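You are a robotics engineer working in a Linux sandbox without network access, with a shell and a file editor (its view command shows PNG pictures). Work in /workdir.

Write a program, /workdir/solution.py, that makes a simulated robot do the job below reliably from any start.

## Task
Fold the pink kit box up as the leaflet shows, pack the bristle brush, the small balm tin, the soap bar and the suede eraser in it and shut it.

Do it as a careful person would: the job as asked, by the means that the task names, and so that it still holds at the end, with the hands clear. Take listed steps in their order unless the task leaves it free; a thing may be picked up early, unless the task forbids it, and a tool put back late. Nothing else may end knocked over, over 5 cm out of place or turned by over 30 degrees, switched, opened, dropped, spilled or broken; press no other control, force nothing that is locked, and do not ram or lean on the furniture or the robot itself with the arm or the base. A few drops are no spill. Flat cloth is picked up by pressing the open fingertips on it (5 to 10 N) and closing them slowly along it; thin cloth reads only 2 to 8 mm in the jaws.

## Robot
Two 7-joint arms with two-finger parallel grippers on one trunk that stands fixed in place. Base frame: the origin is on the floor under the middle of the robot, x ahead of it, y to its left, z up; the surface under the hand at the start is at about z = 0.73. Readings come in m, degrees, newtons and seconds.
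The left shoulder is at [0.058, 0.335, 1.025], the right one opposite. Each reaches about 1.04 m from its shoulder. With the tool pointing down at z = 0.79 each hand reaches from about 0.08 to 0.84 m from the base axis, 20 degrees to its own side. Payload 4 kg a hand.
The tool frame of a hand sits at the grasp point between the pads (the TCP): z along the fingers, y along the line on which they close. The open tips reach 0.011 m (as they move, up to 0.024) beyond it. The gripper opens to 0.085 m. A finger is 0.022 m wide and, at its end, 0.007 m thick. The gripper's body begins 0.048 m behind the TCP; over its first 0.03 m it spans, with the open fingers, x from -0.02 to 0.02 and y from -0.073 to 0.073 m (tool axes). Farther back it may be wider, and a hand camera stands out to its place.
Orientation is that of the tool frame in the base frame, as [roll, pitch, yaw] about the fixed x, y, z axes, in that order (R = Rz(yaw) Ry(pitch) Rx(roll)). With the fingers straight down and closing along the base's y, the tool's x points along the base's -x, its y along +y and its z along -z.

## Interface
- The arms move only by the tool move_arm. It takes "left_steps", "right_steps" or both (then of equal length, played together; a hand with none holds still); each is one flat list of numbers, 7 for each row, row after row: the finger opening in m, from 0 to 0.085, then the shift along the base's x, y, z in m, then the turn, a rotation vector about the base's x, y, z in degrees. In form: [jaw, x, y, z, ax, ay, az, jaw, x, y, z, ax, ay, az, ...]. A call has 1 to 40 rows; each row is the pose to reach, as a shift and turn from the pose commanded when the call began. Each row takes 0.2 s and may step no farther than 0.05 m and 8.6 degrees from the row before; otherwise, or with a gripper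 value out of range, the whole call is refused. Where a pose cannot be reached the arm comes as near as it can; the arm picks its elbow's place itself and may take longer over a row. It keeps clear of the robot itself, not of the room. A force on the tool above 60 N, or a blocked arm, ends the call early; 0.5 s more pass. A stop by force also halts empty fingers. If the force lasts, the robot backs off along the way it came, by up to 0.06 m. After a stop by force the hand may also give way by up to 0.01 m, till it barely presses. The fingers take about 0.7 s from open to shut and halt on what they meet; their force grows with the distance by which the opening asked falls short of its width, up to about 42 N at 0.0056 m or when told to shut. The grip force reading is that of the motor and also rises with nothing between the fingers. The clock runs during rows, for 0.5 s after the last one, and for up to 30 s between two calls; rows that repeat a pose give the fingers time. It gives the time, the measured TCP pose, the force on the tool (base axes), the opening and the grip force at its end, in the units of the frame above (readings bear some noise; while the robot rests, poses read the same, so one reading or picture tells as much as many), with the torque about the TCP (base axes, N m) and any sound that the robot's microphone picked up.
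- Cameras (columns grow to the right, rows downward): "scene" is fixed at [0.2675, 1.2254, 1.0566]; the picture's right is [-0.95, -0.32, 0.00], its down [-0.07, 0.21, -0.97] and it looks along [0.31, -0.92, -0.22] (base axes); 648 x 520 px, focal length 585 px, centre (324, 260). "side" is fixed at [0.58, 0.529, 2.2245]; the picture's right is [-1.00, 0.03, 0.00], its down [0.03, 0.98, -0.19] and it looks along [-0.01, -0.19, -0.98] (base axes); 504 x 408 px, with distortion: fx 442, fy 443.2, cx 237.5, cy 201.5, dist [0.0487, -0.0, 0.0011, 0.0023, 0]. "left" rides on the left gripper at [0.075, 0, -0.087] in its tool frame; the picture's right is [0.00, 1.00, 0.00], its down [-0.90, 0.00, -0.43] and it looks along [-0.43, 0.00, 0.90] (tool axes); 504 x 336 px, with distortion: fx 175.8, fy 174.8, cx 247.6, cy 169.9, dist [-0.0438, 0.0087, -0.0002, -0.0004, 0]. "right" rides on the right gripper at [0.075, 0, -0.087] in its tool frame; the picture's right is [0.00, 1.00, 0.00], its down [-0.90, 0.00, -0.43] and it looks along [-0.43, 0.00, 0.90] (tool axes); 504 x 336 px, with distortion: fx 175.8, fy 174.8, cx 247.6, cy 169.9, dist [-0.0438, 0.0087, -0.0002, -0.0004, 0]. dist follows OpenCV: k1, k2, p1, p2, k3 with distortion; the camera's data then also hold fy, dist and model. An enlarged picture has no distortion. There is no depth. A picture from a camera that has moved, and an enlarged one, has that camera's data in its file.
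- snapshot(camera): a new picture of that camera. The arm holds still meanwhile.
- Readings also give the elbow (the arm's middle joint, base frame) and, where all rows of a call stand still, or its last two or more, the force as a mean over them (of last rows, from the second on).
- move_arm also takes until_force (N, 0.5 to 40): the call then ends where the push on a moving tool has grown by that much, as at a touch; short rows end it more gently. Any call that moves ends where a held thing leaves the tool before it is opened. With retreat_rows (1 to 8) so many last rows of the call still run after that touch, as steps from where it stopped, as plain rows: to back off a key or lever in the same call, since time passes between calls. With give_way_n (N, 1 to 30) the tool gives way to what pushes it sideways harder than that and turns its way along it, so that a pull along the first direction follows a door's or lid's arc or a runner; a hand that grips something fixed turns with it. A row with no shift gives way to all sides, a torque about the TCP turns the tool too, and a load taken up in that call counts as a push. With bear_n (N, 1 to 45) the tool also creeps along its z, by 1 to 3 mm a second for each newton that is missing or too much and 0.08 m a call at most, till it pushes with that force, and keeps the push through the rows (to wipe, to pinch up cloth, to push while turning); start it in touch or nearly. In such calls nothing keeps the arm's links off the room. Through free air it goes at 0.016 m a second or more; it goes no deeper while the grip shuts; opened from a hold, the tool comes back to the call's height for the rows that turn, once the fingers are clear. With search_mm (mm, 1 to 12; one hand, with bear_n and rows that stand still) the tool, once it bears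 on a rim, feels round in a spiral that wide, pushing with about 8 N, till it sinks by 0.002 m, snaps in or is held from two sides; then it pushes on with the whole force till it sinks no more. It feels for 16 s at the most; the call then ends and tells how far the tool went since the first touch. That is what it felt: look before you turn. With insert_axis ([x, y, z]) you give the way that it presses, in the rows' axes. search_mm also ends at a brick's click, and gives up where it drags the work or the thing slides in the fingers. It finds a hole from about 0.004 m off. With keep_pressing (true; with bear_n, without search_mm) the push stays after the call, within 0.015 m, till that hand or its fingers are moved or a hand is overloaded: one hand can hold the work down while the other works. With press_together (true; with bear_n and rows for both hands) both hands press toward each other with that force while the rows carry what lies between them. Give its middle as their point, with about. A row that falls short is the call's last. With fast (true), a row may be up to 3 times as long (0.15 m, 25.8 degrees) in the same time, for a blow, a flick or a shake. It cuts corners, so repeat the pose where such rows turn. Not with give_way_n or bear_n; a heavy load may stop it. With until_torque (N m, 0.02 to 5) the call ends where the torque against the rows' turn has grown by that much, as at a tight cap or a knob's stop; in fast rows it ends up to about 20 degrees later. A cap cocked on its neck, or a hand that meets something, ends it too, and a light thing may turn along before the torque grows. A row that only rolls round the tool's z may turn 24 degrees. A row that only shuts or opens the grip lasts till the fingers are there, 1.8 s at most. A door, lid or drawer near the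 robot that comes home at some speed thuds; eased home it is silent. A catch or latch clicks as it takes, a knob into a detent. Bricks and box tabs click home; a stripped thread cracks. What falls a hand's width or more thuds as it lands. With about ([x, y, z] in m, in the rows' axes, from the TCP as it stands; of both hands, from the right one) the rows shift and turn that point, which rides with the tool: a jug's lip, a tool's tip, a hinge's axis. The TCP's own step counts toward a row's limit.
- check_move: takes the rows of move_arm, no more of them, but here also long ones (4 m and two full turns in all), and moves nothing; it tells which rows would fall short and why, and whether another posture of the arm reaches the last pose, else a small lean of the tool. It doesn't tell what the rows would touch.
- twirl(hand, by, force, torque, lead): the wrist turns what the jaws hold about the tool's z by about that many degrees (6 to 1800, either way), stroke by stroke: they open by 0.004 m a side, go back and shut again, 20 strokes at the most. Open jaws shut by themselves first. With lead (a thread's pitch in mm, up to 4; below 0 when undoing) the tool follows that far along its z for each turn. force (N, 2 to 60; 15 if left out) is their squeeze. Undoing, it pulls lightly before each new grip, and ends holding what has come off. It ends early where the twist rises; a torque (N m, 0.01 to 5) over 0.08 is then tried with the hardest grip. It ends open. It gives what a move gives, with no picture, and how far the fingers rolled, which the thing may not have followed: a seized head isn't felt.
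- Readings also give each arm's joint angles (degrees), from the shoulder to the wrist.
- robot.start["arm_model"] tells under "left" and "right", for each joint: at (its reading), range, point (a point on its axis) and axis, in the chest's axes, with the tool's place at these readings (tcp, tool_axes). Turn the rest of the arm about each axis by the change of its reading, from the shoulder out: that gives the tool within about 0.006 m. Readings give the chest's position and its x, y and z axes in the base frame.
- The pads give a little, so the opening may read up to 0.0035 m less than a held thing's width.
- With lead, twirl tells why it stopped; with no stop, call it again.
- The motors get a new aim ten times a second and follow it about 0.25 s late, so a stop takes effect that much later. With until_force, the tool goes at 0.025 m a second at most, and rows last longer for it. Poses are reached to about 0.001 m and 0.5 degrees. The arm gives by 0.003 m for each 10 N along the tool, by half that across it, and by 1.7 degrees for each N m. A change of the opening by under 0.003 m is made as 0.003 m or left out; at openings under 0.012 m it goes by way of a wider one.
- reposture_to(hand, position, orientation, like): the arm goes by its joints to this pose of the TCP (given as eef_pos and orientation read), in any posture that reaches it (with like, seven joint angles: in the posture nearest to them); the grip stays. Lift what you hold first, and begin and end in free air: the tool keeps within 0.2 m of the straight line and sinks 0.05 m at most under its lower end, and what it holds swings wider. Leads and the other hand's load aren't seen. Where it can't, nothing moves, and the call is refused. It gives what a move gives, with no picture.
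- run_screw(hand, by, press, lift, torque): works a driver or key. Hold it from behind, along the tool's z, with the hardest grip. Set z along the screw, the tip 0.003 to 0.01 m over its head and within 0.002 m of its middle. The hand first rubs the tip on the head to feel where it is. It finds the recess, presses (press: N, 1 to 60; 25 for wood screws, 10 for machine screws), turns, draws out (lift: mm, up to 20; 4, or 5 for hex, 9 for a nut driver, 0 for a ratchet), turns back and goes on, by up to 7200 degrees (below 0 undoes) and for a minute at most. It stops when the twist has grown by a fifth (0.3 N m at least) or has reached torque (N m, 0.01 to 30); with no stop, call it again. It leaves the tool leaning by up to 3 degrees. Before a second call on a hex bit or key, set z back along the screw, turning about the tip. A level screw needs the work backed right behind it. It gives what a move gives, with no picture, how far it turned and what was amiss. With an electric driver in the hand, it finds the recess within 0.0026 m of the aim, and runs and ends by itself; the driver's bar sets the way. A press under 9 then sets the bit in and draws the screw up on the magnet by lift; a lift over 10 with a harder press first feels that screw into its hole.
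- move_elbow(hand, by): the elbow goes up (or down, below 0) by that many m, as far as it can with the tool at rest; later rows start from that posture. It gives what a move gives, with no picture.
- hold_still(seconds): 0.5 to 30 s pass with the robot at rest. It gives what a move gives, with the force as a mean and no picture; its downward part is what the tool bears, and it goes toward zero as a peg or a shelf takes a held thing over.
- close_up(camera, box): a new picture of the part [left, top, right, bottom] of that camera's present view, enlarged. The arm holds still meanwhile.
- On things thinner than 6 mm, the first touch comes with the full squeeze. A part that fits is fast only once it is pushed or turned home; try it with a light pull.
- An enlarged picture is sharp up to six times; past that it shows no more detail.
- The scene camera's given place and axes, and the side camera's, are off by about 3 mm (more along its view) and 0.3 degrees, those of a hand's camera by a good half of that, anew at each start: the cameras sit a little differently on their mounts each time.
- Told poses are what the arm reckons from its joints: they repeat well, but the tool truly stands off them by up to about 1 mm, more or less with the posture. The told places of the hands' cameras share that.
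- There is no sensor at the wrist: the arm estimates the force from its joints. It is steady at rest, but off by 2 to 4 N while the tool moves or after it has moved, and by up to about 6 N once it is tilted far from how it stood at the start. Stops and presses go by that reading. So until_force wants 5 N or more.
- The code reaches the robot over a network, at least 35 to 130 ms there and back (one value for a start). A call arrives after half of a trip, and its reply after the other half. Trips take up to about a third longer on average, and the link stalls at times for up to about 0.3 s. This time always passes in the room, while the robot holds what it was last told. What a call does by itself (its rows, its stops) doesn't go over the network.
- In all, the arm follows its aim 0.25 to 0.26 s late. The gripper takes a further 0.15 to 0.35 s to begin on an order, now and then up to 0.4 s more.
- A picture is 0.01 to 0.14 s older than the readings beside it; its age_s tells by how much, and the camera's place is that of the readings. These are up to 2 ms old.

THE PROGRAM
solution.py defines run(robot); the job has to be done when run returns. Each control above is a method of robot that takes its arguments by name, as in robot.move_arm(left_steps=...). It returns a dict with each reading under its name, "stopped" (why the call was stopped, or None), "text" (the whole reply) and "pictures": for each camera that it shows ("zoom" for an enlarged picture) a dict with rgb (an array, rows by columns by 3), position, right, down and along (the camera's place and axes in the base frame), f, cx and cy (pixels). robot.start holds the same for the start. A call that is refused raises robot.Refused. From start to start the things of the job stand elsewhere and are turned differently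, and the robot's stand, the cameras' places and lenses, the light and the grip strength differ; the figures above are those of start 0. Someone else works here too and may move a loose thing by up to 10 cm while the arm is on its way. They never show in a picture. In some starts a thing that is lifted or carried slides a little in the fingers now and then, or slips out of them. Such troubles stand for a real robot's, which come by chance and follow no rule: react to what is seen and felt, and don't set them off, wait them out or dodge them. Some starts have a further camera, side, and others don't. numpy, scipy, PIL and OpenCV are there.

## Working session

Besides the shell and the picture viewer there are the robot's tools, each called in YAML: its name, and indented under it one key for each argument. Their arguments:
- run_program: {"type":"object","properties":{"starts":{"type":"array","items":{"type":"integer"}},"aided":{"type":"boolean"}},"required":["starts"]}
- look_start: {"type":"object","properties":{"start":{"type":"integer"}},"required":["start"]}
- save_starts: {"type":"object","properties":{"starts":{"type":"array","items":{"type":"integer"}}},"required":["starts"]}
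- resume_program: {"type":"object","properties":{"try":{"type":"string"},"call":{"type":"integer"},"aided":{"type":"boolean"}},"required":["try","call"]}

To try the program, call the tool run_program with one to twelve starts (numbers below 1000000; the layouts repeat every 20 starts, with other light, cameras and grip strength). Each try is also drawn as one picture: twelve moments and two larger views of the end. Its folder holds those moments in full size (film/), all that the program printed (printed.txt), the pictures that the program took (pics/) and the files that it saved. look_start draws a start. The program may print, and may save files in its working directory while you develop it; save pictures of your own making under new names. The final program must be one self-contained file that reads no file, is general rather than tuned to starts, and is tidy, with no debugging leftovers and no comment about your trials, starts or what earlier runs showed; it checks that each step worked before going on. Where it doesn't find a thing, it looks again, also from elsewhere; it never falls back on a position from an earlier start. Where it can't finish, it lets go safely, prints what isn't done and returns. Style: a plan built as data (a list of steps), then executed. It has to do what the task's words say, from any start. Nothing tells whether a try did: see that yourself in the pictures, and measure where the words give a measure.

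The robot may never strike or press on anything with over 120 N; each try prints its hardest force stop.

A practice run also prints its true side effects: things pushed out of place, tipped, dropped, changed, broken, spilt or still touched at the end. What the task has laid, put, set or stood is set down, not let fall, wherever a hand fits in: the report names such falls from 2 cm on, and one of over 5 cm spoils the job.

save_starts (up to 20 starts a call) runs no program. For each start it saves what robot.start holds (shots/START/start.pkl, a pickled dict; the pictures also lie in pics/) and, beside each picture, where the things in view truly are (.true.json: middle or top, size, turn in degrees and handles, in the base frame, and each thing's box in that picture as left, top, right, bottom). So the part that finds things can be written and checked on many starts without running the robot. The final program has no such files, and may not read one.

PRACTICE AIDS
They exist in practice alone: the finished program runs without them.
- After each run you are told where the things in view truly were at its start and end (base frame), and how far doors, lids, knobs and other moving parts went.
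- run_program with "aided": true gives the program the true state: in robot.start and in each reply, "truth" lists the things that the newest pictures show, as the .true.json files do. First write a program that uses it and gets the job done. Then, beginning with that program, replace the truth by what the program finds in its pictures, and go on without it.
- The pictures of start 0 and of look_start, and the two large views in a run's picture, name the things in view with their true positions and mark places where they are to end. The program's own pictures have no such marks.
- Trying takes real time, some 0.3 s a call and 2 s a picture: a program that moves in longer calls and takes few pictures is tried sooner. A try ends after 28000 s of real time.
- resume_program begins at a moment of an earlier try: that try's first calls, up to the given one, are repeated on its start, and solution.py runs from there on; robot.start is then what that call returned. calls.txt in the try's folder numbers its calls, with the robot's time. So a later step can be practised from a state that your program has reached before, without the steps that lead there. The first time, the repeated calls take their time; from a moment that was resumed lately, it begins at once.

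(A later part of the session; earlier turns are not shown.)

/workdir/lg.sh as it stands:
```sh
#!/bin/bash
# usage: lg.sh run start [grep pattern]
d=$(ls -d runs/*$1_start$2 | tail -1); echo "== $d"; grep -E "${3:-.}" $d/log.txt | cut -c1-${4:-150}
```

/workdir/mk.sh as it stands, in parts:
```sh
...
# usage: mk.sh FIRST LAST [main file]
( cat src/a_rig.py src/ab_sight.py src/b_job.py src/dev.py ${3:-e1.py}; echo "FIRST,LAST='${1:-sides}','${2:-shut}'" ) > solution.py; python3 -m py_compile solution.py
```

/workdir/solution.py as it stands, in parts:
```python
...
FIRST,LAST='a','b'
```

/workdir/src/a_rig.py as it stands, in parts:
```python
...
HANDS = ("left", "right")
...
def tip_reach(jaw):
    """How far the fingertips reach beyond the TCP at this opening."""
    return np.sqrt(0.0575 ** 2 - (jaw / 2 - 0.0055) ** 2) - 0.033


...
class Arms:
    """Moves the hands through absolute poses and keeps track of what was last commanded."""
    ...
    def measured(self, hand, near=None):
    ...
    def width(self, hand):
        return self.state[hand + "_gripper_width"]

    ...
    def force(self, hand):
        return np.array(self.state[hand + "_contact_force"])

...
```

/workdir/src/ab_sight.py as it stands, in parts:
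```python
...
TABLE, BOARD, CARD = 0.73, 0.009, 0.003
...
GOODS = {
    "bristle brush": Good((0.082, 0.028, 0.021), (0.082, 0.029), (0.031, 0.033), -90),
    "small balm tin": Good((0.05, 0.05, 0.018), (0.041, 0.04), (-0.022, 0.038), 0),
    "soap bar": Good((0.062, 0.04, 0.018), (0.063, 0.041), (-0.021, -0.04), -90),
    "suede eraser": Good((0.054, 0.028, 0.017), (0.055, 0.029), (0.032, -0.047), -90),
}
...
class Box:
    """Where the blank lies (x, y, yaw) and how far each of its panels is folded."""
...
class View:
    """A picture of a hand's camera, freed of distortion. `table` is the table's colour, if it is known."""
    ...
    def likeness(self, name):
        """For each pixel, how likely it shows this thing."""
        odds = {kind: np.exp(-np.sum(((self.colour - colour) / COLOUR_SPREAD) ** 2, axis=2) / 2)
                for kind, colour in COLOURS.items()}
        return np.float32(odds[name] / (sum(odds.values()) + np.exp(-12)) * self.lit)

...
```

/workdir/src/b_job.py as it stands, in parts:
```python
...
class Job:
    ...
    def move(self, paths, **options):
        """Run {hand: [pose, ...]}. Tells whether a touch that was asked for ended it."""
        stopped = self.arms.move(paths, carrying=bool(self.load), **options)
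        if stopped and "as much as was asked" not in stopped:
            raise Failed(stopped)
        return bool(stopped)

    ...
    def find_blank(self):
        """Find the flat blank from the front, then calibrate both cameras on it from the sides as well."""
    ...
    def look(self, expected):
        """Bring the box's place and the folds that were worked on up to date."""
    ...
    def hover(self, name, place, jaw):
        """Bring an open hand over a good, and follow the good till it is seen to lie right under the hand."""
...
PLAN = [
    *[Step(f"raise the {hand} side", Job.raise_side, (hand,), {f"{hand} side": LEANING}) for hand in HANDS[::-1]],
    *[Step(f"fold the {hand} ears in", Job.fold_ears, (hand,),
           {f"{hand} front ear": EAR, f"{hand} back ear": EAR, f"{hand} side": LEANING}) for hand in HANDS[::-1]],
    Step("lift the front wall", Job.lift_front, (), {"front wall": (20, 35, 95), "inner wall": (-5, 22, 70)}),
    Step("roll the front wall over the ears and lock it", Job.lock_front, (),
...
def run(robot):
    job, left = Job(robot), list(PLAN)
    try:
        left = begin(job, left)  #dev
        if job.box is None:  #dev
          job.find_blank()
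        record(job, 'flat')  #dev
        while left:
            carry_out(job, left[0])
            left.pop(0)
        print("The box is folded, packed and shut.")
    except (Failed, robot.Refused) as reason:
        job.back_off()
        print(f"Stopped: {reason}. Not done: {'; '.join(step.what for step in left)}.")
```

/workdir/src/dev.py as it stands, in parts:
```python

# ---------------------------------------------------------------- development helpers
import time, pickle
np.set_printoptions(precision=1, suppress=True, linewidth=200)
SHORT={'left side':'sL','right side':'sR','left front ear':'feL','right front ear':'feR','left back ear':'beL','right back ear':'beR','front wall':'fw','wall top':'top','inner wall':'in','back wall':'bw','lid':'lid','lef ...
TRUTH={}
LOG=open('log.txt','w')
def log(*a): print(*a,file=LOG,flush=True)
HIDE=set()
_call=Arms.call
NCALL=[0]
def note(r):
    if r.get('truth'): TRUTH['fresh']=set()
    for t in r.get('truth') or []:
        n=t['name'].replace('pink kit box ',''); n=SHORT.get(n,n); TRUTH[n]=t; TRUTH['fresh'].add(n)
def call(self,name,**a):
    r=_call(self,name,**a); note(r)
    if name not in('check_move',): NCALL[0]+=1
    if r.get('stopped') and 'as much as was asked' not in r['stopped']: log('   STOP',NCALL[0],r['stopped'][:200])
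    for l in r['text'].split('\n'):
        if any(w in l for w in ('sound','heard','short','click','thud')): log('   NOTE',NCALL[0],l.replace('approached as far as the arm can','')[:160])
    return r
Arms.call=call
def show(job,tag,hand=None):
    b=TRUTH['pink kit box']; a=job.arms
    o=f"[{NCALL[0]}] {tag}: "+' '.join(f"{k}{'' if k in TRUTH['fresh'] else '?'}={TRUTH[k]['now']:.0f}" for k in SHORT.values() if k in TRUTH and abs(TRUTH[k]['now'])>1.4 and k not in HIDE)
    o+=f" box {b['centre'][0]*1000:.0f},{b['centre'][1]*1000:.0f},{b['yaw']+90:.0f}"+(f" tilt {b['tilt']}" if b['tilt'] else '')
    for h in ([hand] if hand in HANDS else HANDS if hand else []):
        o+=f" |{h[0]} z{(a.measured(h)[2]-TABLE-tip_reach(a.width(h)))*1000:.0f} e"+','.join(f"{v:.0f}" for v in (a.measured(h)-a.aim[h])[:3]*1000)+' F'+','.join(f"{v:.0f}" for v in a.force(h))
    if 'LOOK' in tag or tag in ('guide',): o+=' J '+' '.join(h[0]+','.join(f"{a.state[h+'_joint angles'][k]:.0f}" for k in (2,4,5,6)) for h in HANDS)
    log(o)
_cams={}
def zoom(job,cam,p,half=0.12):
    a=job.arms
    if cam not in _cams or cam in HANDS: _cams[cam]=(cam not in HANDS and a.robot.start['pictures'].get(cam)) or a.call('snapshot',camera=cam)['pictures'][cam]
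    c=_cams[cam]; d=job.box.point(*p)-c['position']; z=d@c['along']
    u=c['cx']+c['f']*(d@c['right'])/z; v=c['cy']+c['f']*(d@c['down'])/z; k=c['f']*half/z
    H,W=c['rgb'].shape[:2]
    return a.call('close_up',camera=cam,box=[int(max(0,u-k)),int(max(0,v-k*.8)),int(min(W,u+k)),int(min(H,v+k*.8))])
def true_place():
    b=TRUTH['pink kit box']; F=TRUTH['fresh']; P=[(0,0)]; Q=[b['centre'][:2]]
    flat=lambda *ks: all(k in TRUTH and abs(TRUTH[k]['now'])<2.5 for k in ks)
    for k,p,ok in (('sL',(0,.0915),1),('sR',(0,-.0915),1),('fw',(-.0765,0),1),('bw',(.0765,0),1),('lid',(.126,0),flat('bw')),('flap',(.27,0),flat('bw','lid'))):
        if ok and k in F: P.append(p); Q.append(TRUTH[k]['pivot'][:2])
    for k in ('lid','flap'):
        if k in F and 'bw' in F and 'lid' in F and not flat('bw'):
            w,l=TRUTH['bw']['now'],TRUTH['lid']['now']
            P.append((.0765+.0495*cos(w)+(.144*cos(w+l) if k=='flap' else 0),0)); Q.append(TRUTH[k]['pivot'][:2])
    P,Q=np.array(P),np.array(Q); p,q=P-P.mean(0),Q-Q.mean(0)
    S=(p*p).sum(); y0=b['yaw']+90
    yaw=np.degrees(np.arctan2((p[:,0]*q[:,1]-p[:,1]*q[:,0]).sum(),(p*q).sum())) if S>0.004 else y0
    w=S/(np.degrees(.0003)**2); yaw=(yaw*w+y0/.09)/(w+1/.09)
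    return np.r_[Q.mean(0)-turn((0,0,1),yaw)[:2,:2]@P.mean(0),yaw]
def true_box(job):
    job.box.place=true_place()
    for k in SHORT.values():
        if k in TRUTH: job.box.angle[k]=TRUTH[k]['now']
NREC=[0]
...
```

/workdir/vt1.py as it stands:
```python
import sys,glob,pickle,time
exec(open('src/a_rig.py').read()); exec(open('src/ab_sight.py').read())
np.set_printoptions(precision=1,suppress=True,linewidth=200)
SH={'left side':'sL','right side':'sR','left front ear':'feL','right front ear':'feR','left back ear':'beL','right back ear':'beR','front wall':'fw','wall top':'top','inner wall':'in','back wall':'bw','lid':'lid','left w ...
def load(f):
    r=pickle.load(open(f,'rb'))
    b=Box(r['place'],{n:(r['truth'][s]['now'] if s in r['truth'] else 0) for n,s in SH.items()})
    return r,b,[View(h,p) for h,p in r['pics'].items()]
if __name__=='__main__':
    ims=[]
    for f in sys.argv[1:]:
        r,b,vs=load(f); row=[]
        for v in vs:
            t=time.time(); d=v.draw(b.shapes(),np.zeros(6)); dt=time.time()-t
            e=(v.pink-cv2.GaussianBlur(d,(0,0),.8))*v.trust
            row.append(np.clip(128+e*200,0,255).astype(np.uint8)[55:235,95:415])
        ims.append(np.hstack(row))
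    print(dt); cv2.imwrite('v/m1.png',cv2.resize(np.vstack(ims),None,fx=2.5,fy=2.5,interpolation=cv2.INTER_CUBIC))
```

```bash
cd /workdir && python3 - <<'E'
s=open('src/b_job.py').read()
s=s.replace('''        if stopped and "as much as was asked" not in stopped:''','''        if stopped and ("until_force" not in options or "left the tool" in stopped):''')
s=s.replace('''            left.pop(0)
''','''            left.pop(0)
            if keep(job, left): return  #dev
''').replace("        record(job, 'flat')  #dev\n","        record(job, 'flat'); keep(job, left)  #dev\n")
open('src/b_job.py','w').write(s)
d=open('src/dev_aided.py.bak').read()
tp=d[d.index('def true_place'):d.index('def true_box')]
open('src/dev.py','w').write('''
# ---------------------------------------------------------------- development helpers
import time, pickle, base64, builtins
np.set_printoptions(precision=1, suppress=True, linewidth=200)
SHORT={'left side':'sL','right side':'sR','left front ear':'feL','right front ear':'feR','left back ear':'beL','right back ear':'beR','front wall':'fw','wall top':'top','inner wall':'in','back wall':'bw','lid':'lid','left wing':'wL','right wing':'wR','flap':'flap'}
TRUTH={}
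LOG=open('log.txt','w')
def log(*a): builtins.print(*a,file=LOG,flush=True)
def print(*a): builtins.print(*a); log('   PRINT',*a)
_call=Arms.call
NCALL=[0]; PICS={}
def note(r):
    if r.get('truth'): TRUTH['fresh']=set()
    for t in r.get('truth') or []:
        n=t['name'].replace('pink kit box ','').replace('lid wing','wing').replace('lid flap','flap'); n=SHORT.get(n,n); TRUTH[n]=t; TRUTH['fresh'].add(n)
def call(self,name,**a):
    r=_call(self,name,**a); old=TRUTH.get('fresh',set()); note(r); NCALL[0]+=1
    if name=='snapshot':
        PICS[a['camera']]=r['pictures'][a['camera']]
        if TRUTH: TRUTH['fresh']|=old
    if r.get('stopped') and 'as much as was asked' not in r['stopped']: log('   STOP',NCALL[0],r['stopped'].replace('stopped in ','')[:90])
    for l in r['text'].split('\\n'):
        if any(w in l for w in ('sound','heard','short','click','thud')): log('   NOTE',NCALL[0],l.replace('approached as far as the arm can','')[:160])
    return r
Arms.call=call
def show(job,tag,hand=None,quiet=False):
    a=job.arms; o=f"[{NCALL[0]}] {tag}: "
    if TRUTH and not quiet:
        b=TRUTH['pink kit box']; hide=('feL','feR','sL','sR','fw','in') if TRUTH.get('fw',{}).get('now',0)>85 and TRUTH.get('wR',{}).get('now',0)>20 else ()
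        o+=' '.join(f"{k}{'' if k in TRUTH['fresh'] else '?'}={TRUTH[k]['now']:.0f}" for k in SHORT.values() if k in TRUTH and abs(TRUTH[k]['now'])>1.4 and k not in hide)
        o+=f" box {b['centre'][0]*1000:.0f},{b['centre'][1]*1000:.0f},{b['yaw']+90:.0f}"+(f" tilt {b['tilt']}" if b['tilt'] else '')
    for h in ([hand] if hand in HANDS else HANDS if hand else []):
        o+=f" |{h[0]} z{(a.measured(h)[2]-TABLE-tip_reach(a.width(h)))*1000:.0f} e"+','.join(f"{v:.0f}" for v in (a.measured(h)-a.aim[h])[:3]*1000)+' F'+','.join(f"{v:.0f}" for v in a.force(h))
    if tag in ('guide',): o+=' J '+' '.join(h[0]+','.join(f"{a.state[h+'_joint angles'][k]:.0f}" for k in (2,4,5,6)) for h in HANDS)
    log(o)
'''+tp+'''NREC=[0]; LASTANG={}
def record(job,tag,*more):
    NREC[0]+=1; b=job.box; aided='pink kit box' in TRUTH
    pickle.dump(dict(pics=dict(PICS),truth=dict(TRUTH),place=true_place() if aided else b.place,est=(b.place,b.angle),mounts=job.sight.mounts,table=job.table,more=more),open(f'rec_{NREC[0]:02d}_{tag}.pkl','wb')); PICS.clear()
    if tag in ('seek','hover'):
        n,p=more; o='none' if p is None else f'{p*(1000,1000,1)} {np.round(job.sight.last[0])}'
        if p is not None and n in TRUTH: o+=f" err {(p[:2]-TRUTH[n]['centre'][:2])*1000} {(p[2]-TRUTH[n]['yaw']+90)%180-90:.0f}"
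        return log(f'[{NCALL[0]}] {tag} {n}',o)
    o=f"[{NCALL[0]}] == {tag} {' '.join(more)} t={job.arms.state['time']:.0f} {b.place*(1000,1000,1)} m{job.sight.share[0]:.2f} "
    o+=' '.join(f"{SHORT[k]}={v:.0f}"+(f"/{TRUTH[SHORT[k]]['now']:.0f}" if SHORT[k] in TRUTH else '') for k,v in b.angle.items() if v!=LASTANG.get(k,0)); LASTANG.update(b.angle)
    if aided: o+=f" err {(b.place-true_place())*(1000,1000,1)}"
    log(o)
KEPT={}
def keep(job,left):
    KEPT[(round(job.arms.state['time'],1),round(job.arms.state['left_eef_pos'][1],2))]=dict(call=NCALL[0],left=len(left),place=job.box.place,angle=job.box.angle,mounts=job.sight.mounts,table=job.table,aim=dict(job.arms.aim))
    pickle.dump(KEPT,open('kept.pkl','wb'))
    return len(PLAN)-len(left)>=LAST
_init=Arms.__init__
def init(self,robot):
    robot.start.setdefault('arm_model',{'left':{'axis':[[0,0,-1]]*7},'right':{'axis':[[0,0,1]]*7}}); note(robot.start); _init(self,robot)
Arms.__init__=init
def begin(job,left):
    st=job.arms.state
    if st['time']<0.1: return left
    K=pickle.loads(base64.b64decode(STATES))
    k=K[min(K,key=lambda k:abs(k[0]-st['time'])+50*abs(k[1]-st['left_eef_pos'][1]))]
    job.box=Box(k['place'],k['angle']); job.sight.mounts=k['mounts']; job.table=k['table']; job.arms.aim=k['aim']; LASTANG.update(k['angle'])
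    job.look({}); return left[len(left)-k['left']:]
''')
E
cat > mk.py <<'E'
#!/usr/bin/env python3
"""mk.py final | mk.py LAST [run dirs with kept.pkl] [extra.py]"""
import sys,re,pickle,base64,py_compile
src=''.join(open('src/'+f).read() for f in ('a_rig.py','ab_sight.py','b_job.py'))
if sys.argv[1]=='final':
    src=''.join(l for l in src.splitlines(True) if not l.rstrip().endswith('#dev'))
    src=src.replace('          job.find_blank()','        job.find_blank()')
else:
    K={}
    for d in sys.argv[2:]:
        if not d.endswith('.py'): K.update(pickle.load(open(d+'/kept.pkl','rb')))
    src+=open('src/dev.py').read()+f"LAST={sys.argv[1]}\nSTATES={base64.b64encode(pickle.dumps(K))!r}\n"
    for d in sys.argv[2:]:
        if d.endswith('.py'): src+=open(d).read()
open('solution.py','w').write(src); py_compile.compile('solution.py',doraise=True)
E
chmod +x mk.py; ./mk.py 99 && python3 -c "import pyflakes" 2>&1 | tail -1; grep -h pinch runs/050_start2/log.txt | cut -c1-60; grep -h "edge lag" runs/050_start*/log.txt | sed 's/: .*//' | cut -d' ' -f3- | tr '\n' ';' | cut -c1-900
```

```text
ModuleNotFoundError: No module named 'pyflakes'
[190] pinch w=0.0029: beL?=93 beR=93 top=87 wL?=46 wR?=46 fl
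lag=19.9 shift=[-1.2  0.1];lag=18.5 shift=[-0.5  0.1];lag=20.2 shift=[-1.2  0.8];lag=21.0 shift=[-1.3  0.4];lag=22.7 shift=[ 1.  -0.1];lag=15.3 shift=[-4.6  0.6];lag=18.7 shift=[-1.9 -0.1];lag=16.7 shift=[-0.9  0.2];lag=21.1 shift=[0.5 0.9];lag=20.3 shift=[-2.2  0.1];lag=23.8 shift=[-0.3  0.1];lag=15.7 shift=[-3.8  0.5];lag=18.4 shift=[-1.7  0.1];lag=19.8 shift=[-0.2  0.2];lag=22.9 shift=[-1.3  1.2];lag=18.0 shift=[-1.9  0.4];lag=25.7 shift=[-0.9  0.4];lag=18.1 shift=[-3.8  0.3];lag=19.5 shift=[-1.4  0.3];lag=21.2 shift=[0.7 0.3];lag=24.3 shift=[-5.3  0.8];lag=21.6 shift=[-2.1 -0. ];lag=25.7 shift=[0.8 0.4];lag=15.8 shift=[-2.9  0.1];lag=20.4 shift=[-3.1 -0.2];lag=21.8 shift=[-1.3  0.1];lag=24.6 shift=[-4.2  0.4];lag=23.5 shift=[-3.8  0.1];lag=23.6 shift=[-1.6  0.3];lag=14.8 shift=[-4.3  0.2];
```

run_program:
  starts: [41,44,53,35]
  aided: true

```text
start 41: the program ran to its end; ended at 616 s after 309 calls; force stops 1, the hardest at 61 N; side effects: none; picture: runs/052_start41/film.png
truly, at the start (base frame, m): pink kit box middle [0.435, 0.155, 0.731], turned -90.0 degrees; bristle brush middle [0.505, -0.16, 0.749], turned -90.0 degrees; pink kit box inside top [0.437, 0.155, 0.733], turned -90.0 degrees; small balm tin middle [0.43, -0.095, 0.748], turned -90.0 degrees; soap bar middle [0.425, -0.188, 0.748], turned -86.0 degrees; suede eraser middle [0.352, -0.13, 0.747], turned -95.0 degrees; pink kit box back wall middle [0.537, 0.155, 0.731], turned to -0.0 degrees (shut 90.0, open 0.0); pink kit box left back ear middle [0.536, 0.271, 0.731], turned to 0.0 degrees (shut 90.0, open 0.0); pink kit box lid middle [0.633, 0.155, 0.731], turned to 0.0 degrees (shut 90.0, open 0.0); pink kit box left side middle [0.435, 0.271, 0.731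], turned to 0.0 degrees (shut 90.0, open 0.0); pink kit box right back ear middle [0.536, 0.039, 0.731], turned to 0.0 degrees (shut 90.0, open 0.0); pink kit box left lid wing middle [0.636, 0.261, 0.731], turned to 0.0 degrees (shut 90.0, open 0.0); pink kit box right side middle [0.435, 0.039, 0.731], turned to 0.0 degrees (shut 90.0, open 0.0); pink kit box right lid wing middle [0.636, 0.049, 0.731], turned to 0.0 degrees (shut 90.0, open 0.0); pink kit box front wall middle [0.334, 0.155, 0.731], turned to -0.0 degrees (shut 90.0, open 0.0); pink kit box left front ear middle [0.333, 0.271, 0.731], turned to -0.0 degrees (shut 90.0, open 0.0)
truly, at the end (base frame, m): pink kit box middle [0.439, 0.151, 0.731], turned -87.0 degrees; bristle brush middle [0.466, 0.187, 0.743], turned -86.0 degrees; pink kit box inside top [0.44, 0.151, 0.733], turned -87.0 degrees; small balm tin middle [0.415, 0.188, 0.742], turned -86.0 degrees; soap bar middle [0.421, 0.113, 0.742], turned -86.0 degrees; suede eraser middle [0.476, 0.108, 0.741], turned -85.0 degrees; pink kit box left lid wing middle [0.436, 0.239, 0.758], turned to 87.8 degrees (shut 90.0, open 0.0); pink kit box left back ear middle [0.508, 0.219, 0.756], turned to 89.8 degrees (shut 90.0, open 0.0); pink kit box right back ear middle [0.515, 0.091, 0.756], turned to 89.8 degrees (shut 90.0, open 0.0); pink kit box right lid wing middle [0.446, 0.063, 0.758], turned to 87.8 degrees (shut 90.0, open 0.0); pink kit box left side middle [0.433, 0.242, 0.756], turned to 89.5 degrees (shut 90.0, open 0.0); pink kit box lid middle [0.443, 0.151, 0.777], turned to 92.3 degrees (shut 90.0, open 0.0); pink kit box right side middle [0.444, 0.059, 0.756], turned to 89.5 degrees (shut 90.0, open 0.0); pink kit box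 back wall middle [0.515, 0.155, 0.756], turned to 90.3 degrees (shut 90.0, open 0.0); pink kit box wall top middle [0.365, 0.147, 0.781], turned to 87.4 degrees (shut 90.0, open 0.0); pink kit box left front ear middle [0.362, 0.209, 0.756], turned to 89.6 degrees (shut 90.0, open 0.0)
truly, parts that move: pink kit box back wall turns from 90 (shut) to 0 (open) degrees: -0 at the start, -0.7 to 90.6 on the way, 90.3 at the end; pink kit box left back ear turns from 90 (shut) to 0 (open) degrees: 0 at the start, -4.8 to 172 on the way, 89.8 at the end; pink kit box lid turns from 90 (shut) to 0 (open) degrees: 0 at the start, -0.5 to 92.3 on the way, 92.3 at the end; pink kit box left side turns from 90 (shut) to 0 (open) degrees: 0 at the start, 0 to 137.3 on the way, 89.5 at the end; pink kit box right back ear turns from 90 (shut) to 0 (open) degrees: 0 at the start, -4.1 to 172 on the way, 89.8 at the end; pink kit box left lid wing turns from 90 (shut) to 0 (open) degrees: 0 at the start, 0 to 93.2 on the way, 87.8 at the end; pink kit box right side turns from 90 (shut) to 0 (open) degrees: 0 at the start, 0 to 136.9 on the way, 89.5 at the end; pink kit box right lid wing turns from 90 (shut) to 0 (open) degrees: 0 at the start, 0 to 93.4 on the way, 87.8 at the end
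roll the front wall over the ears and lock it: stopped in row 3 (left hand): the force on the tool passed its limit at 61 N (the readings are from after the stop); the commanded pose is now the measured one
roll the front wall over the ears and lock it: the front wall stands at 49 degrees, the wall top stands at 21 degrees, the inner wall stands at 38 degrees, the left side stands at 72 degrees, the right side stands at 71 degrees
The box is folded, packed and shut.

start 44: the program ran to its end; ended at 540 s after 283 calls; force stops 0; side effects: none; picture: runs/052_start44/film.png
truly, at the start (base frame, m): pink kit box middle [0.464, 0.169, 0.731], turned -89.0 degrees; bristle brush middle [0.505, -0.16, 0.749], turned -90.0 degrees; pink kit box inside top [0.465, 0.169, 0.733], turned -89.0 degrees; small balm tin middle [0.43, -0.095, 0.748], turned -90.0 degrees; soap bar middle [0.425, -0.188, 0.748], turned -86.0 degrees; suede eraser middle [0.352, -0.13, 0.747], turned -95.0 degrees; pink kit box back wall middle [0.565, 0.17, 0.731], turned to -0.0 degrees (shut 90.0, open 0.0); pink kit box left back ear middle [0.563, 0.286, 0.731], turned to 0.0 degrees (shut 90.0, open 0.0); pink kit box right back ear middle [0.565, 0.054, 0.731], turned to 0.0 degrees (shut 90.0, open 0.0); pink kit box left side middle [0.463, 0.285, 0.731], turned to 0.0 degrees (shut 90.0, open 0.0); pink kit box right side middle [0.465, 0.053, 0.731], turned to 0.0 degrees (shut 90.0, open 0.0); pink kit box lid middle [0.661, 0.171, 0.731], turned to 0.0 degrees (shut 90.0, open 0.0); goods board middle [0.43, -0.14, 0.734], turned -90.0 degrees; pink kit box front wall middle [0.362, 0.168, 0.731], turned to -0.0 degrees (shut 90.0, open 0.0); pink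 kit box left lid wing middle [0.663, 0.276, 0.731], turned to 0.0 degrees (shut 90.0, open 0.0); pink kit box wall top middle [0.334, 0.168, 0.731], turned to -0.0 degrees (shut 90.0, open 0.0)
truly, at the end (base frame, m): pink kit box middle [0.438, 0.175, 0.731], turned -89.0 degrees; bristle brush middle [0.467, 0.209, 0.743], turned -89.0 degrees; pink kit box inside top [0.439, 0.175, 0.733], turned -89.0 degrees; small balm tin middle [0.418, 0.212, 0.742], turned -89.0 degrees; soap bar middle [0.419, 0.137, 0.742], turned -89.0 degrees; suede eraser middle [0.473, 0.131, 0.741], turned -88.0 degrees; pink kit box left lid wing middle [0.438, 0.263, 0.758], turned to 87.8 degrees (shut 90.0, open 0.0); pink kit box left back ear middle [0.509, 0.241, 0.756], turned to 90.1 degrees (shut 90.0, open 0.0); pink kit box right lid wing middle [0.442, 0.087, 0.758], turned to 87.8 degrees (shut 90.0, open 0.0); pink kit box right back ear middle [0.512, 0.112, 0.756], turned to 90.2 degrees (shut 90.0, open 0.0); pink kit box left side middle [0.435, 0.267, 0.756], turned to 89.5 degrees (shut 90.0, open 0.0); pink kit box right side middle [0.44, 0.083, 0.756], turned to 89.5 degrees (shut 90.0, open 0.0); pink kit box lid middle [0.442, 0.175, 0.777], turned to 92.3 degrees (shut 90.0, open 0.0); pink kit box back wall middle [0.514, 0.177, 0.756], turned to 90.3 degrees (shut 90.0, open 0.0); pink kit box wall top middle [0.364, 0.173, 0.781], turned to 84.8 degrees (shut 90.0, open 0.0); pink kit box left front ear middle [0.363, 0.236, 0.756], turned to 89.6 degrees (shut 90.0, open 0.0)
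truly, parts that move: pink kit box back wall turns from 90 (shut) to 0 (open) degrees: -0 at the start, -1.3 to 90.6 on the way, 90.3 at the end; pink kit box left back ear turns from 90 (shut) to 0 (open) degrees: 0 at the start, -4.7 to 172 on the way, 90.1 at the end; pink kit box right back ear turns from 90 (shut) to 0 (open) degrees: 0 at the start, -4.6 to 172 on the way, 90.2 at the end; pink kit box left side turns from 90 (shut) to 0 (open) degrees: 0 at the start, 0 to 137.3 on the way, 89.5 at the end; pink kit box right side turns from 90 (shut) to 0 (open) degrees: 0 at the start, 0 to 137.2 on the way, 89.5 at the end; pink kit box lid turns from 90 (shut) to 0 (open) degrees: 0 at the start, -0.6 to 92.3 on the way, 92.3 at the end; pink kit box front wall turns from 90 (shut) to 0 (open) degrees: -0 at the start, -0.1 to 90.5 on the way, 89.4 at the end; pink kit box left lid wing turns from 90 (shut) to 0 (open) degrees: 0 at the start, 0 to 95.5 on the way, 87.8 at the end
The box is folded, packed and shut.

start 53: the program ran to its end; ended at 514 s after 293 calls; force stops 0; side effects: none; picture: runs/052_start53/film.png
truly, at the start (base frame, m): pink kit box middle [0.452, 0.161, 0.731], turned -92.0 degrees; bristle brush middle [0.505, -0.16, 0.749], turned -90.0 degrees; pink kit box inside top [0.454, 0.161, 0.733], turned -92.0 degrees; small balm tin middle [0.43, -0.095, 0.748], turned -90.0 degrees; soap bar middle [0.425, -0.188, 0.748], turned -86.0 degrees; suede eraser middle [0.352, -0.13, 0.747], turned -95.0 degrees; pink kit box back wall middle [0.553, 0.159, 0.731], turned to -0.0 degrees (shut 90.0, open 0.0); pink kit box left back ear middle [0.556, 0.275, 0.731], turned to 0.0 degrees (shut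 90.0, open 0.0); pink kit box left side middle [0.455, 0.278, 0.731], turned to 0.0 degrees (shut 90.0, open 0.0); pink kit box lid middle [0.649, 0.156, 0.731], turned to 0.0 degrees (shut 90.0, open 0.0); pink kit box right back ear middle [0.55, 0.043, 0.731], turned to 0.0 degrees (shut 90.0, open 0.0); pink kit box right side middle [0.449, 0.045, 0.731], turned to 0.0 degrees (shut 90.0, open 0.0); pink kit box front wall middle [0.351, 0.164, 0.731], turned to -0.0 degrees (shut 90.0, open 0.0); pink kit box left lid wing middle [0.655, 0.262, 0.731], turned to 0.0 degrees (shut 90.0, open 0.0); pink kit box left front ear middle [0.353, 0.28, 0.731], turned to -0.0 degrees (shut 90.0, open 0.0); pink kit box wall top middle [0.323, 0.165, 0.731], turned to -0.0 degrees (shut 90.0, open 0.0)
truly, at the end (base frame, m): pink kit box middle [0.443, 0.161, 0.731], turned -89.0 degrees; bristle brush middle [0.472, 0.195, 0.743], turned -90.0 degrees; pink kit box inside top [0.445, 0.161, 0.733], turned -89.0 degrees; small balm tin middle [0.42, 0.198, 0.742], turned -89.0 degrees; soap bar middle [0.425, -0.188, 0.748], turned -86.0 degrees; suede eraser middle [0.475, 0.116, 0.741], turned -89.0 degrees; pink kit box right lid wing middle [0.614, 0.064, 0.814], turned to 46.3 degrees (shut 90.0, open 0.0); pink kit box left lid wing middle [0.611, 0.264, 0.814], turned to 45.5 degrees (shut 90.0, open 0.0); pink kit box right back ear middle [0.516, 0.098, 0.756], turned to 93.0 degrees (shut 90.0, open 0.0); pink kit box left back ear middle [0.514, 0.226, 0.756], turned to 93.1 degrees (shut 90.0, open 0.0); pink kit box left side middle [0.442, 0.253, 0.756], turned to 89.2 degrees (shut 90.0, open 0.0); pink kit box right side middle [0.444, 0.069, 0.756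], turned to 89.2 degrees (shut 90.0, open 0.0); pink kit box lid flap middle [0.664, 0.164, 0.858], turned to 92.0 degrees (shut 90.0, open 0.0); pink kit box lid middle [0.618, 0.164, 0.801], turned to 0.8 degrees (shut 90.0, open 0.0); pink kit box wall top middle [0.369, 0.16, 0.781], turned to 90.2 degrees (shut 90.0, open 0.0); pink kit box back wall middle [0.54, 0.162, 0.746], turned to 34.6 degrees (shut 90.0, open 0.0)
truly, parts that move: pink kit box back wall turns from 90 (shut) to 0 (open) degrees: -0 at the start, -1 to 90.6 on the way, 34.6 at the end; pink kit box left back ear turns from 90 (shut) to 0 (open) degrees: 0 at the start, -4.7 to 172 on the way, 93.1 at the end; pink kit box left side turns from 90 (shut) to 0 (open) degrees: 0 at the start, 0 to 137.2 on the way, 89.2 at the end; pink kit box lid turns from 90 (shut) to 0 (open) degrees: 0 at the start, -0.6 to 15.2 on the way, 0.8 at the end; pink kit box right back ear turns from 90 (shut) to 0 (open) degrees: 0 at the start, -5.3 to 172 on the way, 93 at the end; pink kit box right side turns from 90 (shut) to 0 (open) degrees: 0 at the start, 0 to 137.5 on the way, 89.2 at the end; pink kit box front wall turns from 90 (shut) to 0 (open) degrees: -0 at the start, -0.1 to 90.5 on the way, 89.4 at the end; pink kit box left lid wing turns from 90 (shut) to 0 (open) degrees: 0 at the start, 0 to 92.6 on the way, 45.5 at the end
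packing the soap bar: the soap bar is no longer where it was seen
packing the soap bar: the soap bar is no longer where it was seen
pack the brush, the tin, the soap and the eraser: the soap bar is not in its place
packing the soap bar: the soap bar is no longer where it was seen
packing the soap bar: the soap bar is no longer where it was seen
pack the brush, the tin, the soap and the eraser: the soap bar is not in its place
packing the soap bar: the soap bar is no longer where it was seen
packing the soap bar: the soap bar is no longer where it was seen
pack the brush, the tin, the soap and the eraser: the soap bar is not in its place
packing the soap bar: the soap bar is no longer where it was seen
packing the soap bar: the soap bar is no longer where it was seen
pack the brush, the tin, the soap and the eraser: the soap bar is not in its place
Stopped: the soap bar is not in its place. Not done: pack the brush, the tin, the soap and the eraser; lower the lid with its wings inside; shut the lid with its flap tucked in.

start 35: the program ran to its end; ended at 536 s after 278 calls; force stops 0; side effects: none; picture: runs/052_start35/film.png
truly, at the start (base frame, m): pink kit box middle [0.439, 0.159, 0.731], turned -92.0 degrees; bristle brush middle [0.505, -0.16, 0.749], turned -90.0 degrees; pink kit box inside top [0.441, 0.159, 0.733], turned -92.0 degrees; small balm tin middle [0.43, -0.095, 0.748], turned -90.0 degrees; soap bar middle [0.425, -0.188, 0.748], turned -86.0 degrees; suede eraser middle [0.352, -0.13, 0.747], turned -95.0 degrees; pink kit box left back ear middle [0.543, 0.272, 0.731], turned to 0.0 degrees (shut 90.0, open 0.0); pink kit box left side middle [0.443, 0.275, 0.731], turned to 0.0 degrees (shut 90.0, open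 0.0); pink kit box back wall middle [0.54, 0.156, 0.731], turned to -0.0 degrees (shut 90.0, open 0.0); pink kit box left lid wing middle [0.642, 0.259, 0.731], turned to 0.0 degrees (shut 90.0, open 0.0); pink kit box lid middle [0.636, 0.153, 0.731], turned to 0.0 degrees (shut 90.0, open 0.0); pink kit box left front ear middle [0.34, 0.279, 0.731], turned to -0.0 degrees (shut 90.0, open 0.0); pink kit box front wall middle [0.338, 0.163, 0.731], turned to -0.0 degrees (shut 90.0, open 0.0); pink kit box right back ear middle [0.536, 0.04, 0.731], turned to 0.0 degrees (shut 90.0, open 0.0); pink kit box right side middle [0.435, 0.043, 0.731], turned to 0.0 degrees (shut 90.0, open 0.0); goods board middle [0.43, -0.14, 0.734], turned -90.0 degrees
truly, at the end (base frame, m): pink kit box middle [0.443, 0.162, 0.731], turned -91.0 degrees; bristle brush middle [0.474, 0.196, 0.743], turned -91.0 degrees; pink kit box inside top [0.445, 0.162, 0.733], turned -91.0 degrees; small balm tin middle [0.423, 0.201, 0.742], turned -91.0 degrees; soap bar middle [0.42, 0.124, 0.742], turned -91.0 degrees; suede eraser middle [0.475, 0.116, 0.741], turned -91.0 degrees; pink kit box left lid wing middle [0.447, 0.25, 0.758], turned to 87.8 degrees (shut 90.0, open 0.0); pink kit box right lid wing middle [0.444, 0.075, 0.758], turned to 87.8 degrees (shut 90.0, open 0.0); pink kit box left back ear middle [0.517, 0.225, 0.756], turned to 91.9 degrees (shut 90.0, open 0.0); pink kit box right back ear middle [0.514, 0.097, 0.756], turned to 91.8 degrees (shut 90.0, open 0.0); pink kit box left side middle [0.445, 0.254, 0.756], turned to 89.6 degrees (shut 90.0, open 0.0); pink kit box right side middle [0.442, 0.071, 0.756], turned to 89.6 degrees (shut 90.0, open 0.0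); pink kit box lid middle [0.448, 0.162, 0.777], turned to 92.3 degrees (shut 90.0, open 0.0); pink kit box back wall middle [0.52, 0.161, 0.756], turned to 90.3 degrees (shut 90.0, open 0.0); pink kit box wall top middle [0.37, 0.164, 0.78], turned to 92.2 degrees (shut 90.0, open 0.0); pink kit box left front ear middle [0.371, 0.226, 0.756], turned to 89.6 degrees (shut 90.0, open 0.0)
truly, parts that move: pink kit box left back ear turns from 90 (shut) to 0 (open) degrees: 0 at the start, -4.8 to 172 on the way, 91.9 at the end; pink kit box left side turns from 90 (shut) to 0 (open) degrees: 0 at the start, 0 to 137.3 on the way, 89.6 at the end; pink kit box back wall turns from 90 (shut) to 0 (open) degrees: -0 at the start, -1.2 to 90.6 on the way, 90.3 at the end; pink kit box left lid wing turns from 90 (shut) to 0 (open) degrees: 0 at the start, 0 to 93.2 on the way, 87.8 at the end; pink kit box lid turns from 90 (shut) to 0 (open) degrees: 0 at the start, -0.6 to 92.3 on the way, 92.3 at the end; pink kit box left front ear turns from 90 (shut) to 0 (open) degrees: -0 at the start, -4.8 to 172 on the way, 89.6 at the end; pink kit box front wall turns from 90 (shut) to 0 (open) degrees: -0 at the start, -0.1 to 90.5 on the way, 89.4 at the end; pink kit box right back ear turns from 90 (shut) to 0 (open) degrees: 0 at the start, -4.6 to 172 on the way, 91.8 at the end
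The box is folded, packed and shut.
```

```bash
cd /workdir && ./lg.sh 052 41 '==|seek|hover|touch|STOP|lock|home|squeeze|wall up|drag|^[a-z]' 165 | head -62 | grep -v "^bristle\|^small\|^soap\|^suede"; ./lg.sh 052 53 'seek|hover' 100 | head -8;  python3 - <<'E'
import pickle,glob,cv2,numpy as np
from vt1 import *
ims=[]
for d in ('runs/052_start53','runs/052_start44'):
    fs=sorted(glob.glob(d+'/rec_*hover.pkl'))
    R=[pickle.load(open(f,'rb')) for f in fs]
    for n in GOODS:
        r=[x for x in R if x['more'][0]==n][0]; v=View('right',r['pics']['right'],r['table']['right'])
        ims.append(np.vstack([r['pics']['right']['rgb'][70:250,130:370],np.uint8(np.dstack([v.likeness(n)*255]*3))[70:250,130:370]]))
cv2.imwrite('v/m1.png',np.hstack(ims)[:,:,::-1])
E
```

```text
== runs/052_start41
[11] == flat  t=22 [435.8 154.9   0.4] m0.98  err [ 0.6 -0.3  0.4]
[26] == raise_side right t=51 [435.6 154.6   0.5] m0.99 sR=70/70 err [ 0.5 -0.1  0.4]
[43] == raise_side left t=76 [436.5 152.    0.5] m0.99 sL=71/70 err [ 0.4 -0.5  0.6]
[60] == fold_ears right t=109 [436.5 152.2   0.5] m0.98 sR=71/70 feR=88/89 beR=90/89 err [ 0.4 -0.5  0.6]
[78] == fold_ears left t=145 [436.2 151.8   0.5] m0.98 sL=72/71 feL=89/89 beL=90/89 err [ 0.1 -0.4  0.5]
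[95] == lift_front  t=173 [435.3 152.1   0.5] m0.98 fw=38/38 in=20/20 err [ 0.2 -0.1  0.5]
   STOP 103 row 1 (left hand): the held thing left the tool; the commanded pose is now the measured on
[106] wall up: sL?=69 sR=92 feL=89 feR=90 beL=85 beR=85 fw=88 top=6 in=28 box 434,152,1 |l z25 e4,-0,7 F0,2,18 |r z69 e-0,-0,-0 F-3,-2,1
[112] squeeze w=37.7: sL=75 sR=78 feL=99 feR=88 beL=89 beR=89 fw=82 top=28 in=60 box 440,154,-1 |r z37 e6,4,13 F1,-2,23
   STOP 115 row 3 (left hand): the force on the tool passed its limit at 61 N (the readings are from a
   PRINT roll the front wall over the ears and lock it: stopped in row 3 (left hand): the force on the tool passed its limit at 61 N (the readings are from after the
[123] == lock_front  t=239 [490.2 152.3   1.9] m0.98 fw=49/50 top=21/22 in=38/36 sL=72/71 sR=71/70 err [ 0.  -0.5  0.6]
   PRINT roll the front wall over the ears and lock it: the front wall stands at 49 degrees, the wall top stands at 21 degrees, the inner wall stands at 38 degrees, 
[133] wall up: sL=92 sR=92 feL=89 feR=89 beL=85 beR=85 fw=75 top=24 in=36 box 489,153,2 |l z35 e4,-3,11 F-1,-0,21 |r z69 e-2,0,-0 F-2,-2,1
   STOP 138 row 4 (left hand): the held thing left the tool; the commanded pose is now the measured on
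[140] squeeze w=9.2: sL=88 sR=89 feL=90 feR=90 beL=86 beR=85 fw=90 top=60 in=119 box 489,153,2 |r z22 e0,-0,-0 F0,-2,-1
[144] lock: sL=89 sR=89 feL=90 feR=90 beL=86 beR=85 fw=90 top=88 in=93 box 489,153,2 |l z53 e4,-1,19 F-2,-2,46 |r z22 e-0,-0,-0 F1,-2,1
[145] home: sL=89 sR=89 feL=90 feR=90 beL=86 beR=85 fw=90 top=91 in=90 box 489,153,2 |l z53 e4,-1,18 F-2,-2,45 |r z15 e-1,-0,0 F-1,-1,1
[150] == lock_front  t=300 [496.  154.1   2.3] m0.98 fw=87/89 top=90/90 in=90/89 sL=90/89 sR=90/89 err [ 0.6 -0.3  0.5]
[156] == draw_near  t=315 [441.3 152.2   2.6] m0.98  err [ 0.7 -0.4  0.6]
[177] == fold_wing right t=348 [443.  150.4   3.4] m0.98 beR=95/93 wR=46/46 err [ 0.4 -0.4  0.5]
[198] == fold_wing left t=381 [444.2 153.    3.2] m0.98 beL=96/93 wL=46/46 err [ 0.6 -0.4  0.4]
[216] == fold_flap  t=414 [443.6 151.5   4.2] m0.98 flap=91/91 err [ 0.6 -0.5  0.4]
[231] == raise_back  t=449 [443.  151.3   4.3] m0.97 bw=35/35 err [-0.3 -0.4  0.4]
[233] seek bristle brush [ 505.9 -159.8   91.3] [28. 80.] err [0.9 0.2] 1
[235] hover bristle brush [ 506.4 -160.8   90. ] [80. 27.] err [ 1.4 -0.8] 0
[236] touch 8.6: beL=93 beR=93 top?=87 bw=35 wL=46 wR=46 flap?=92 box 444,152,4 |r z9 e0,0,0 F0,-2,2
[242] seek small balm tin [430.2 -95.3  45. ] [40. 40.] err [ 0.2 -0.3] -45
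[244] hover small balm tin [428.7 -95.3  90. ] [42. 41.] err [-1.3 -0.3] 0
[245] touch 8.4: beL?=93 beR=93 top=87 bw=35 wL=46 wR=46 flap?=92 box 444,152,4 |r z9 e0,0,0 F0,-1,3
[251] seek soap bar [ 427.9 -187.9   94.8] [46. 65.] err [2.9 0.1] 1
[253] hover soap bar [ 427.6 -190.4   92.1] [39. 69.] err [ 2.6 -2.4] -2
[254] touch 8.9: beL=93 beR=93 top?=87 bw?=35 wL=46 wR=46 flap=92 box 444,152,4 |r z9 e0,0,0 F-1,-2,3
[260] seek suede eraser [ 354.8 -131.4   85.9] [55. 32.] err [ 2.8 -1.4] 1
[262] hover suede eraser [ 351.9 -130.8   85. ] [57. 28.] err [-0.1 -0.8] 0
[263] touch 8.7: beL=93 beR=93 top=87 bw?=34 wL=46 wR?=46 flap?=92 box 441,151,3 |r z9 e0,0,0 F1,-1,2
[270] == pack  t=534 [440.9 150.9   3.9] m0.88  err [-0.2 -0.4  0.5]
   STOP 283 row 2 (left hand): the held thing left the tool; the commanded pose is now the measured on
[290] == lower_lid  t=578 [439.  150.5   3.7] m0.97 bw=84/85 lid=64/65 wL=82/87 wR=78/87 err [ 0.6 -0.1  0.4]
[309] == shut_lid  t=616 [439.2 150.8   3.9] m0.97 bw=89/90 lid=95/92 flap=91/91 err [ 0.5 -0.   0.6]
== runs/052_start53
[206] seek bristle brush [ 505.7 -159.2   90. ] [27. 79.] err [0.7 0.8] 0
[208] hover bristle brush [ 506.2 -161.2   90. ] [80. 27.] err [ 1.2 -1.2] 0
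[215] seek small balm tin [431.1 -95.    6.3] [40. 39.] err [1.1 0. ] -84
[217] hover small balm tin [430.1 -95.   90. ] [42. 42.] err [0.1 0. ] 0
[224] seek soap bar [ 428.1 -187.9   93.2] [45. 64.] err [3.1 0.1] -1
[226] hover soap bar none
[230] seek soap bar [ 428.  -187.7   94.4] [44. 63.] err [3.  0.3] 0
```

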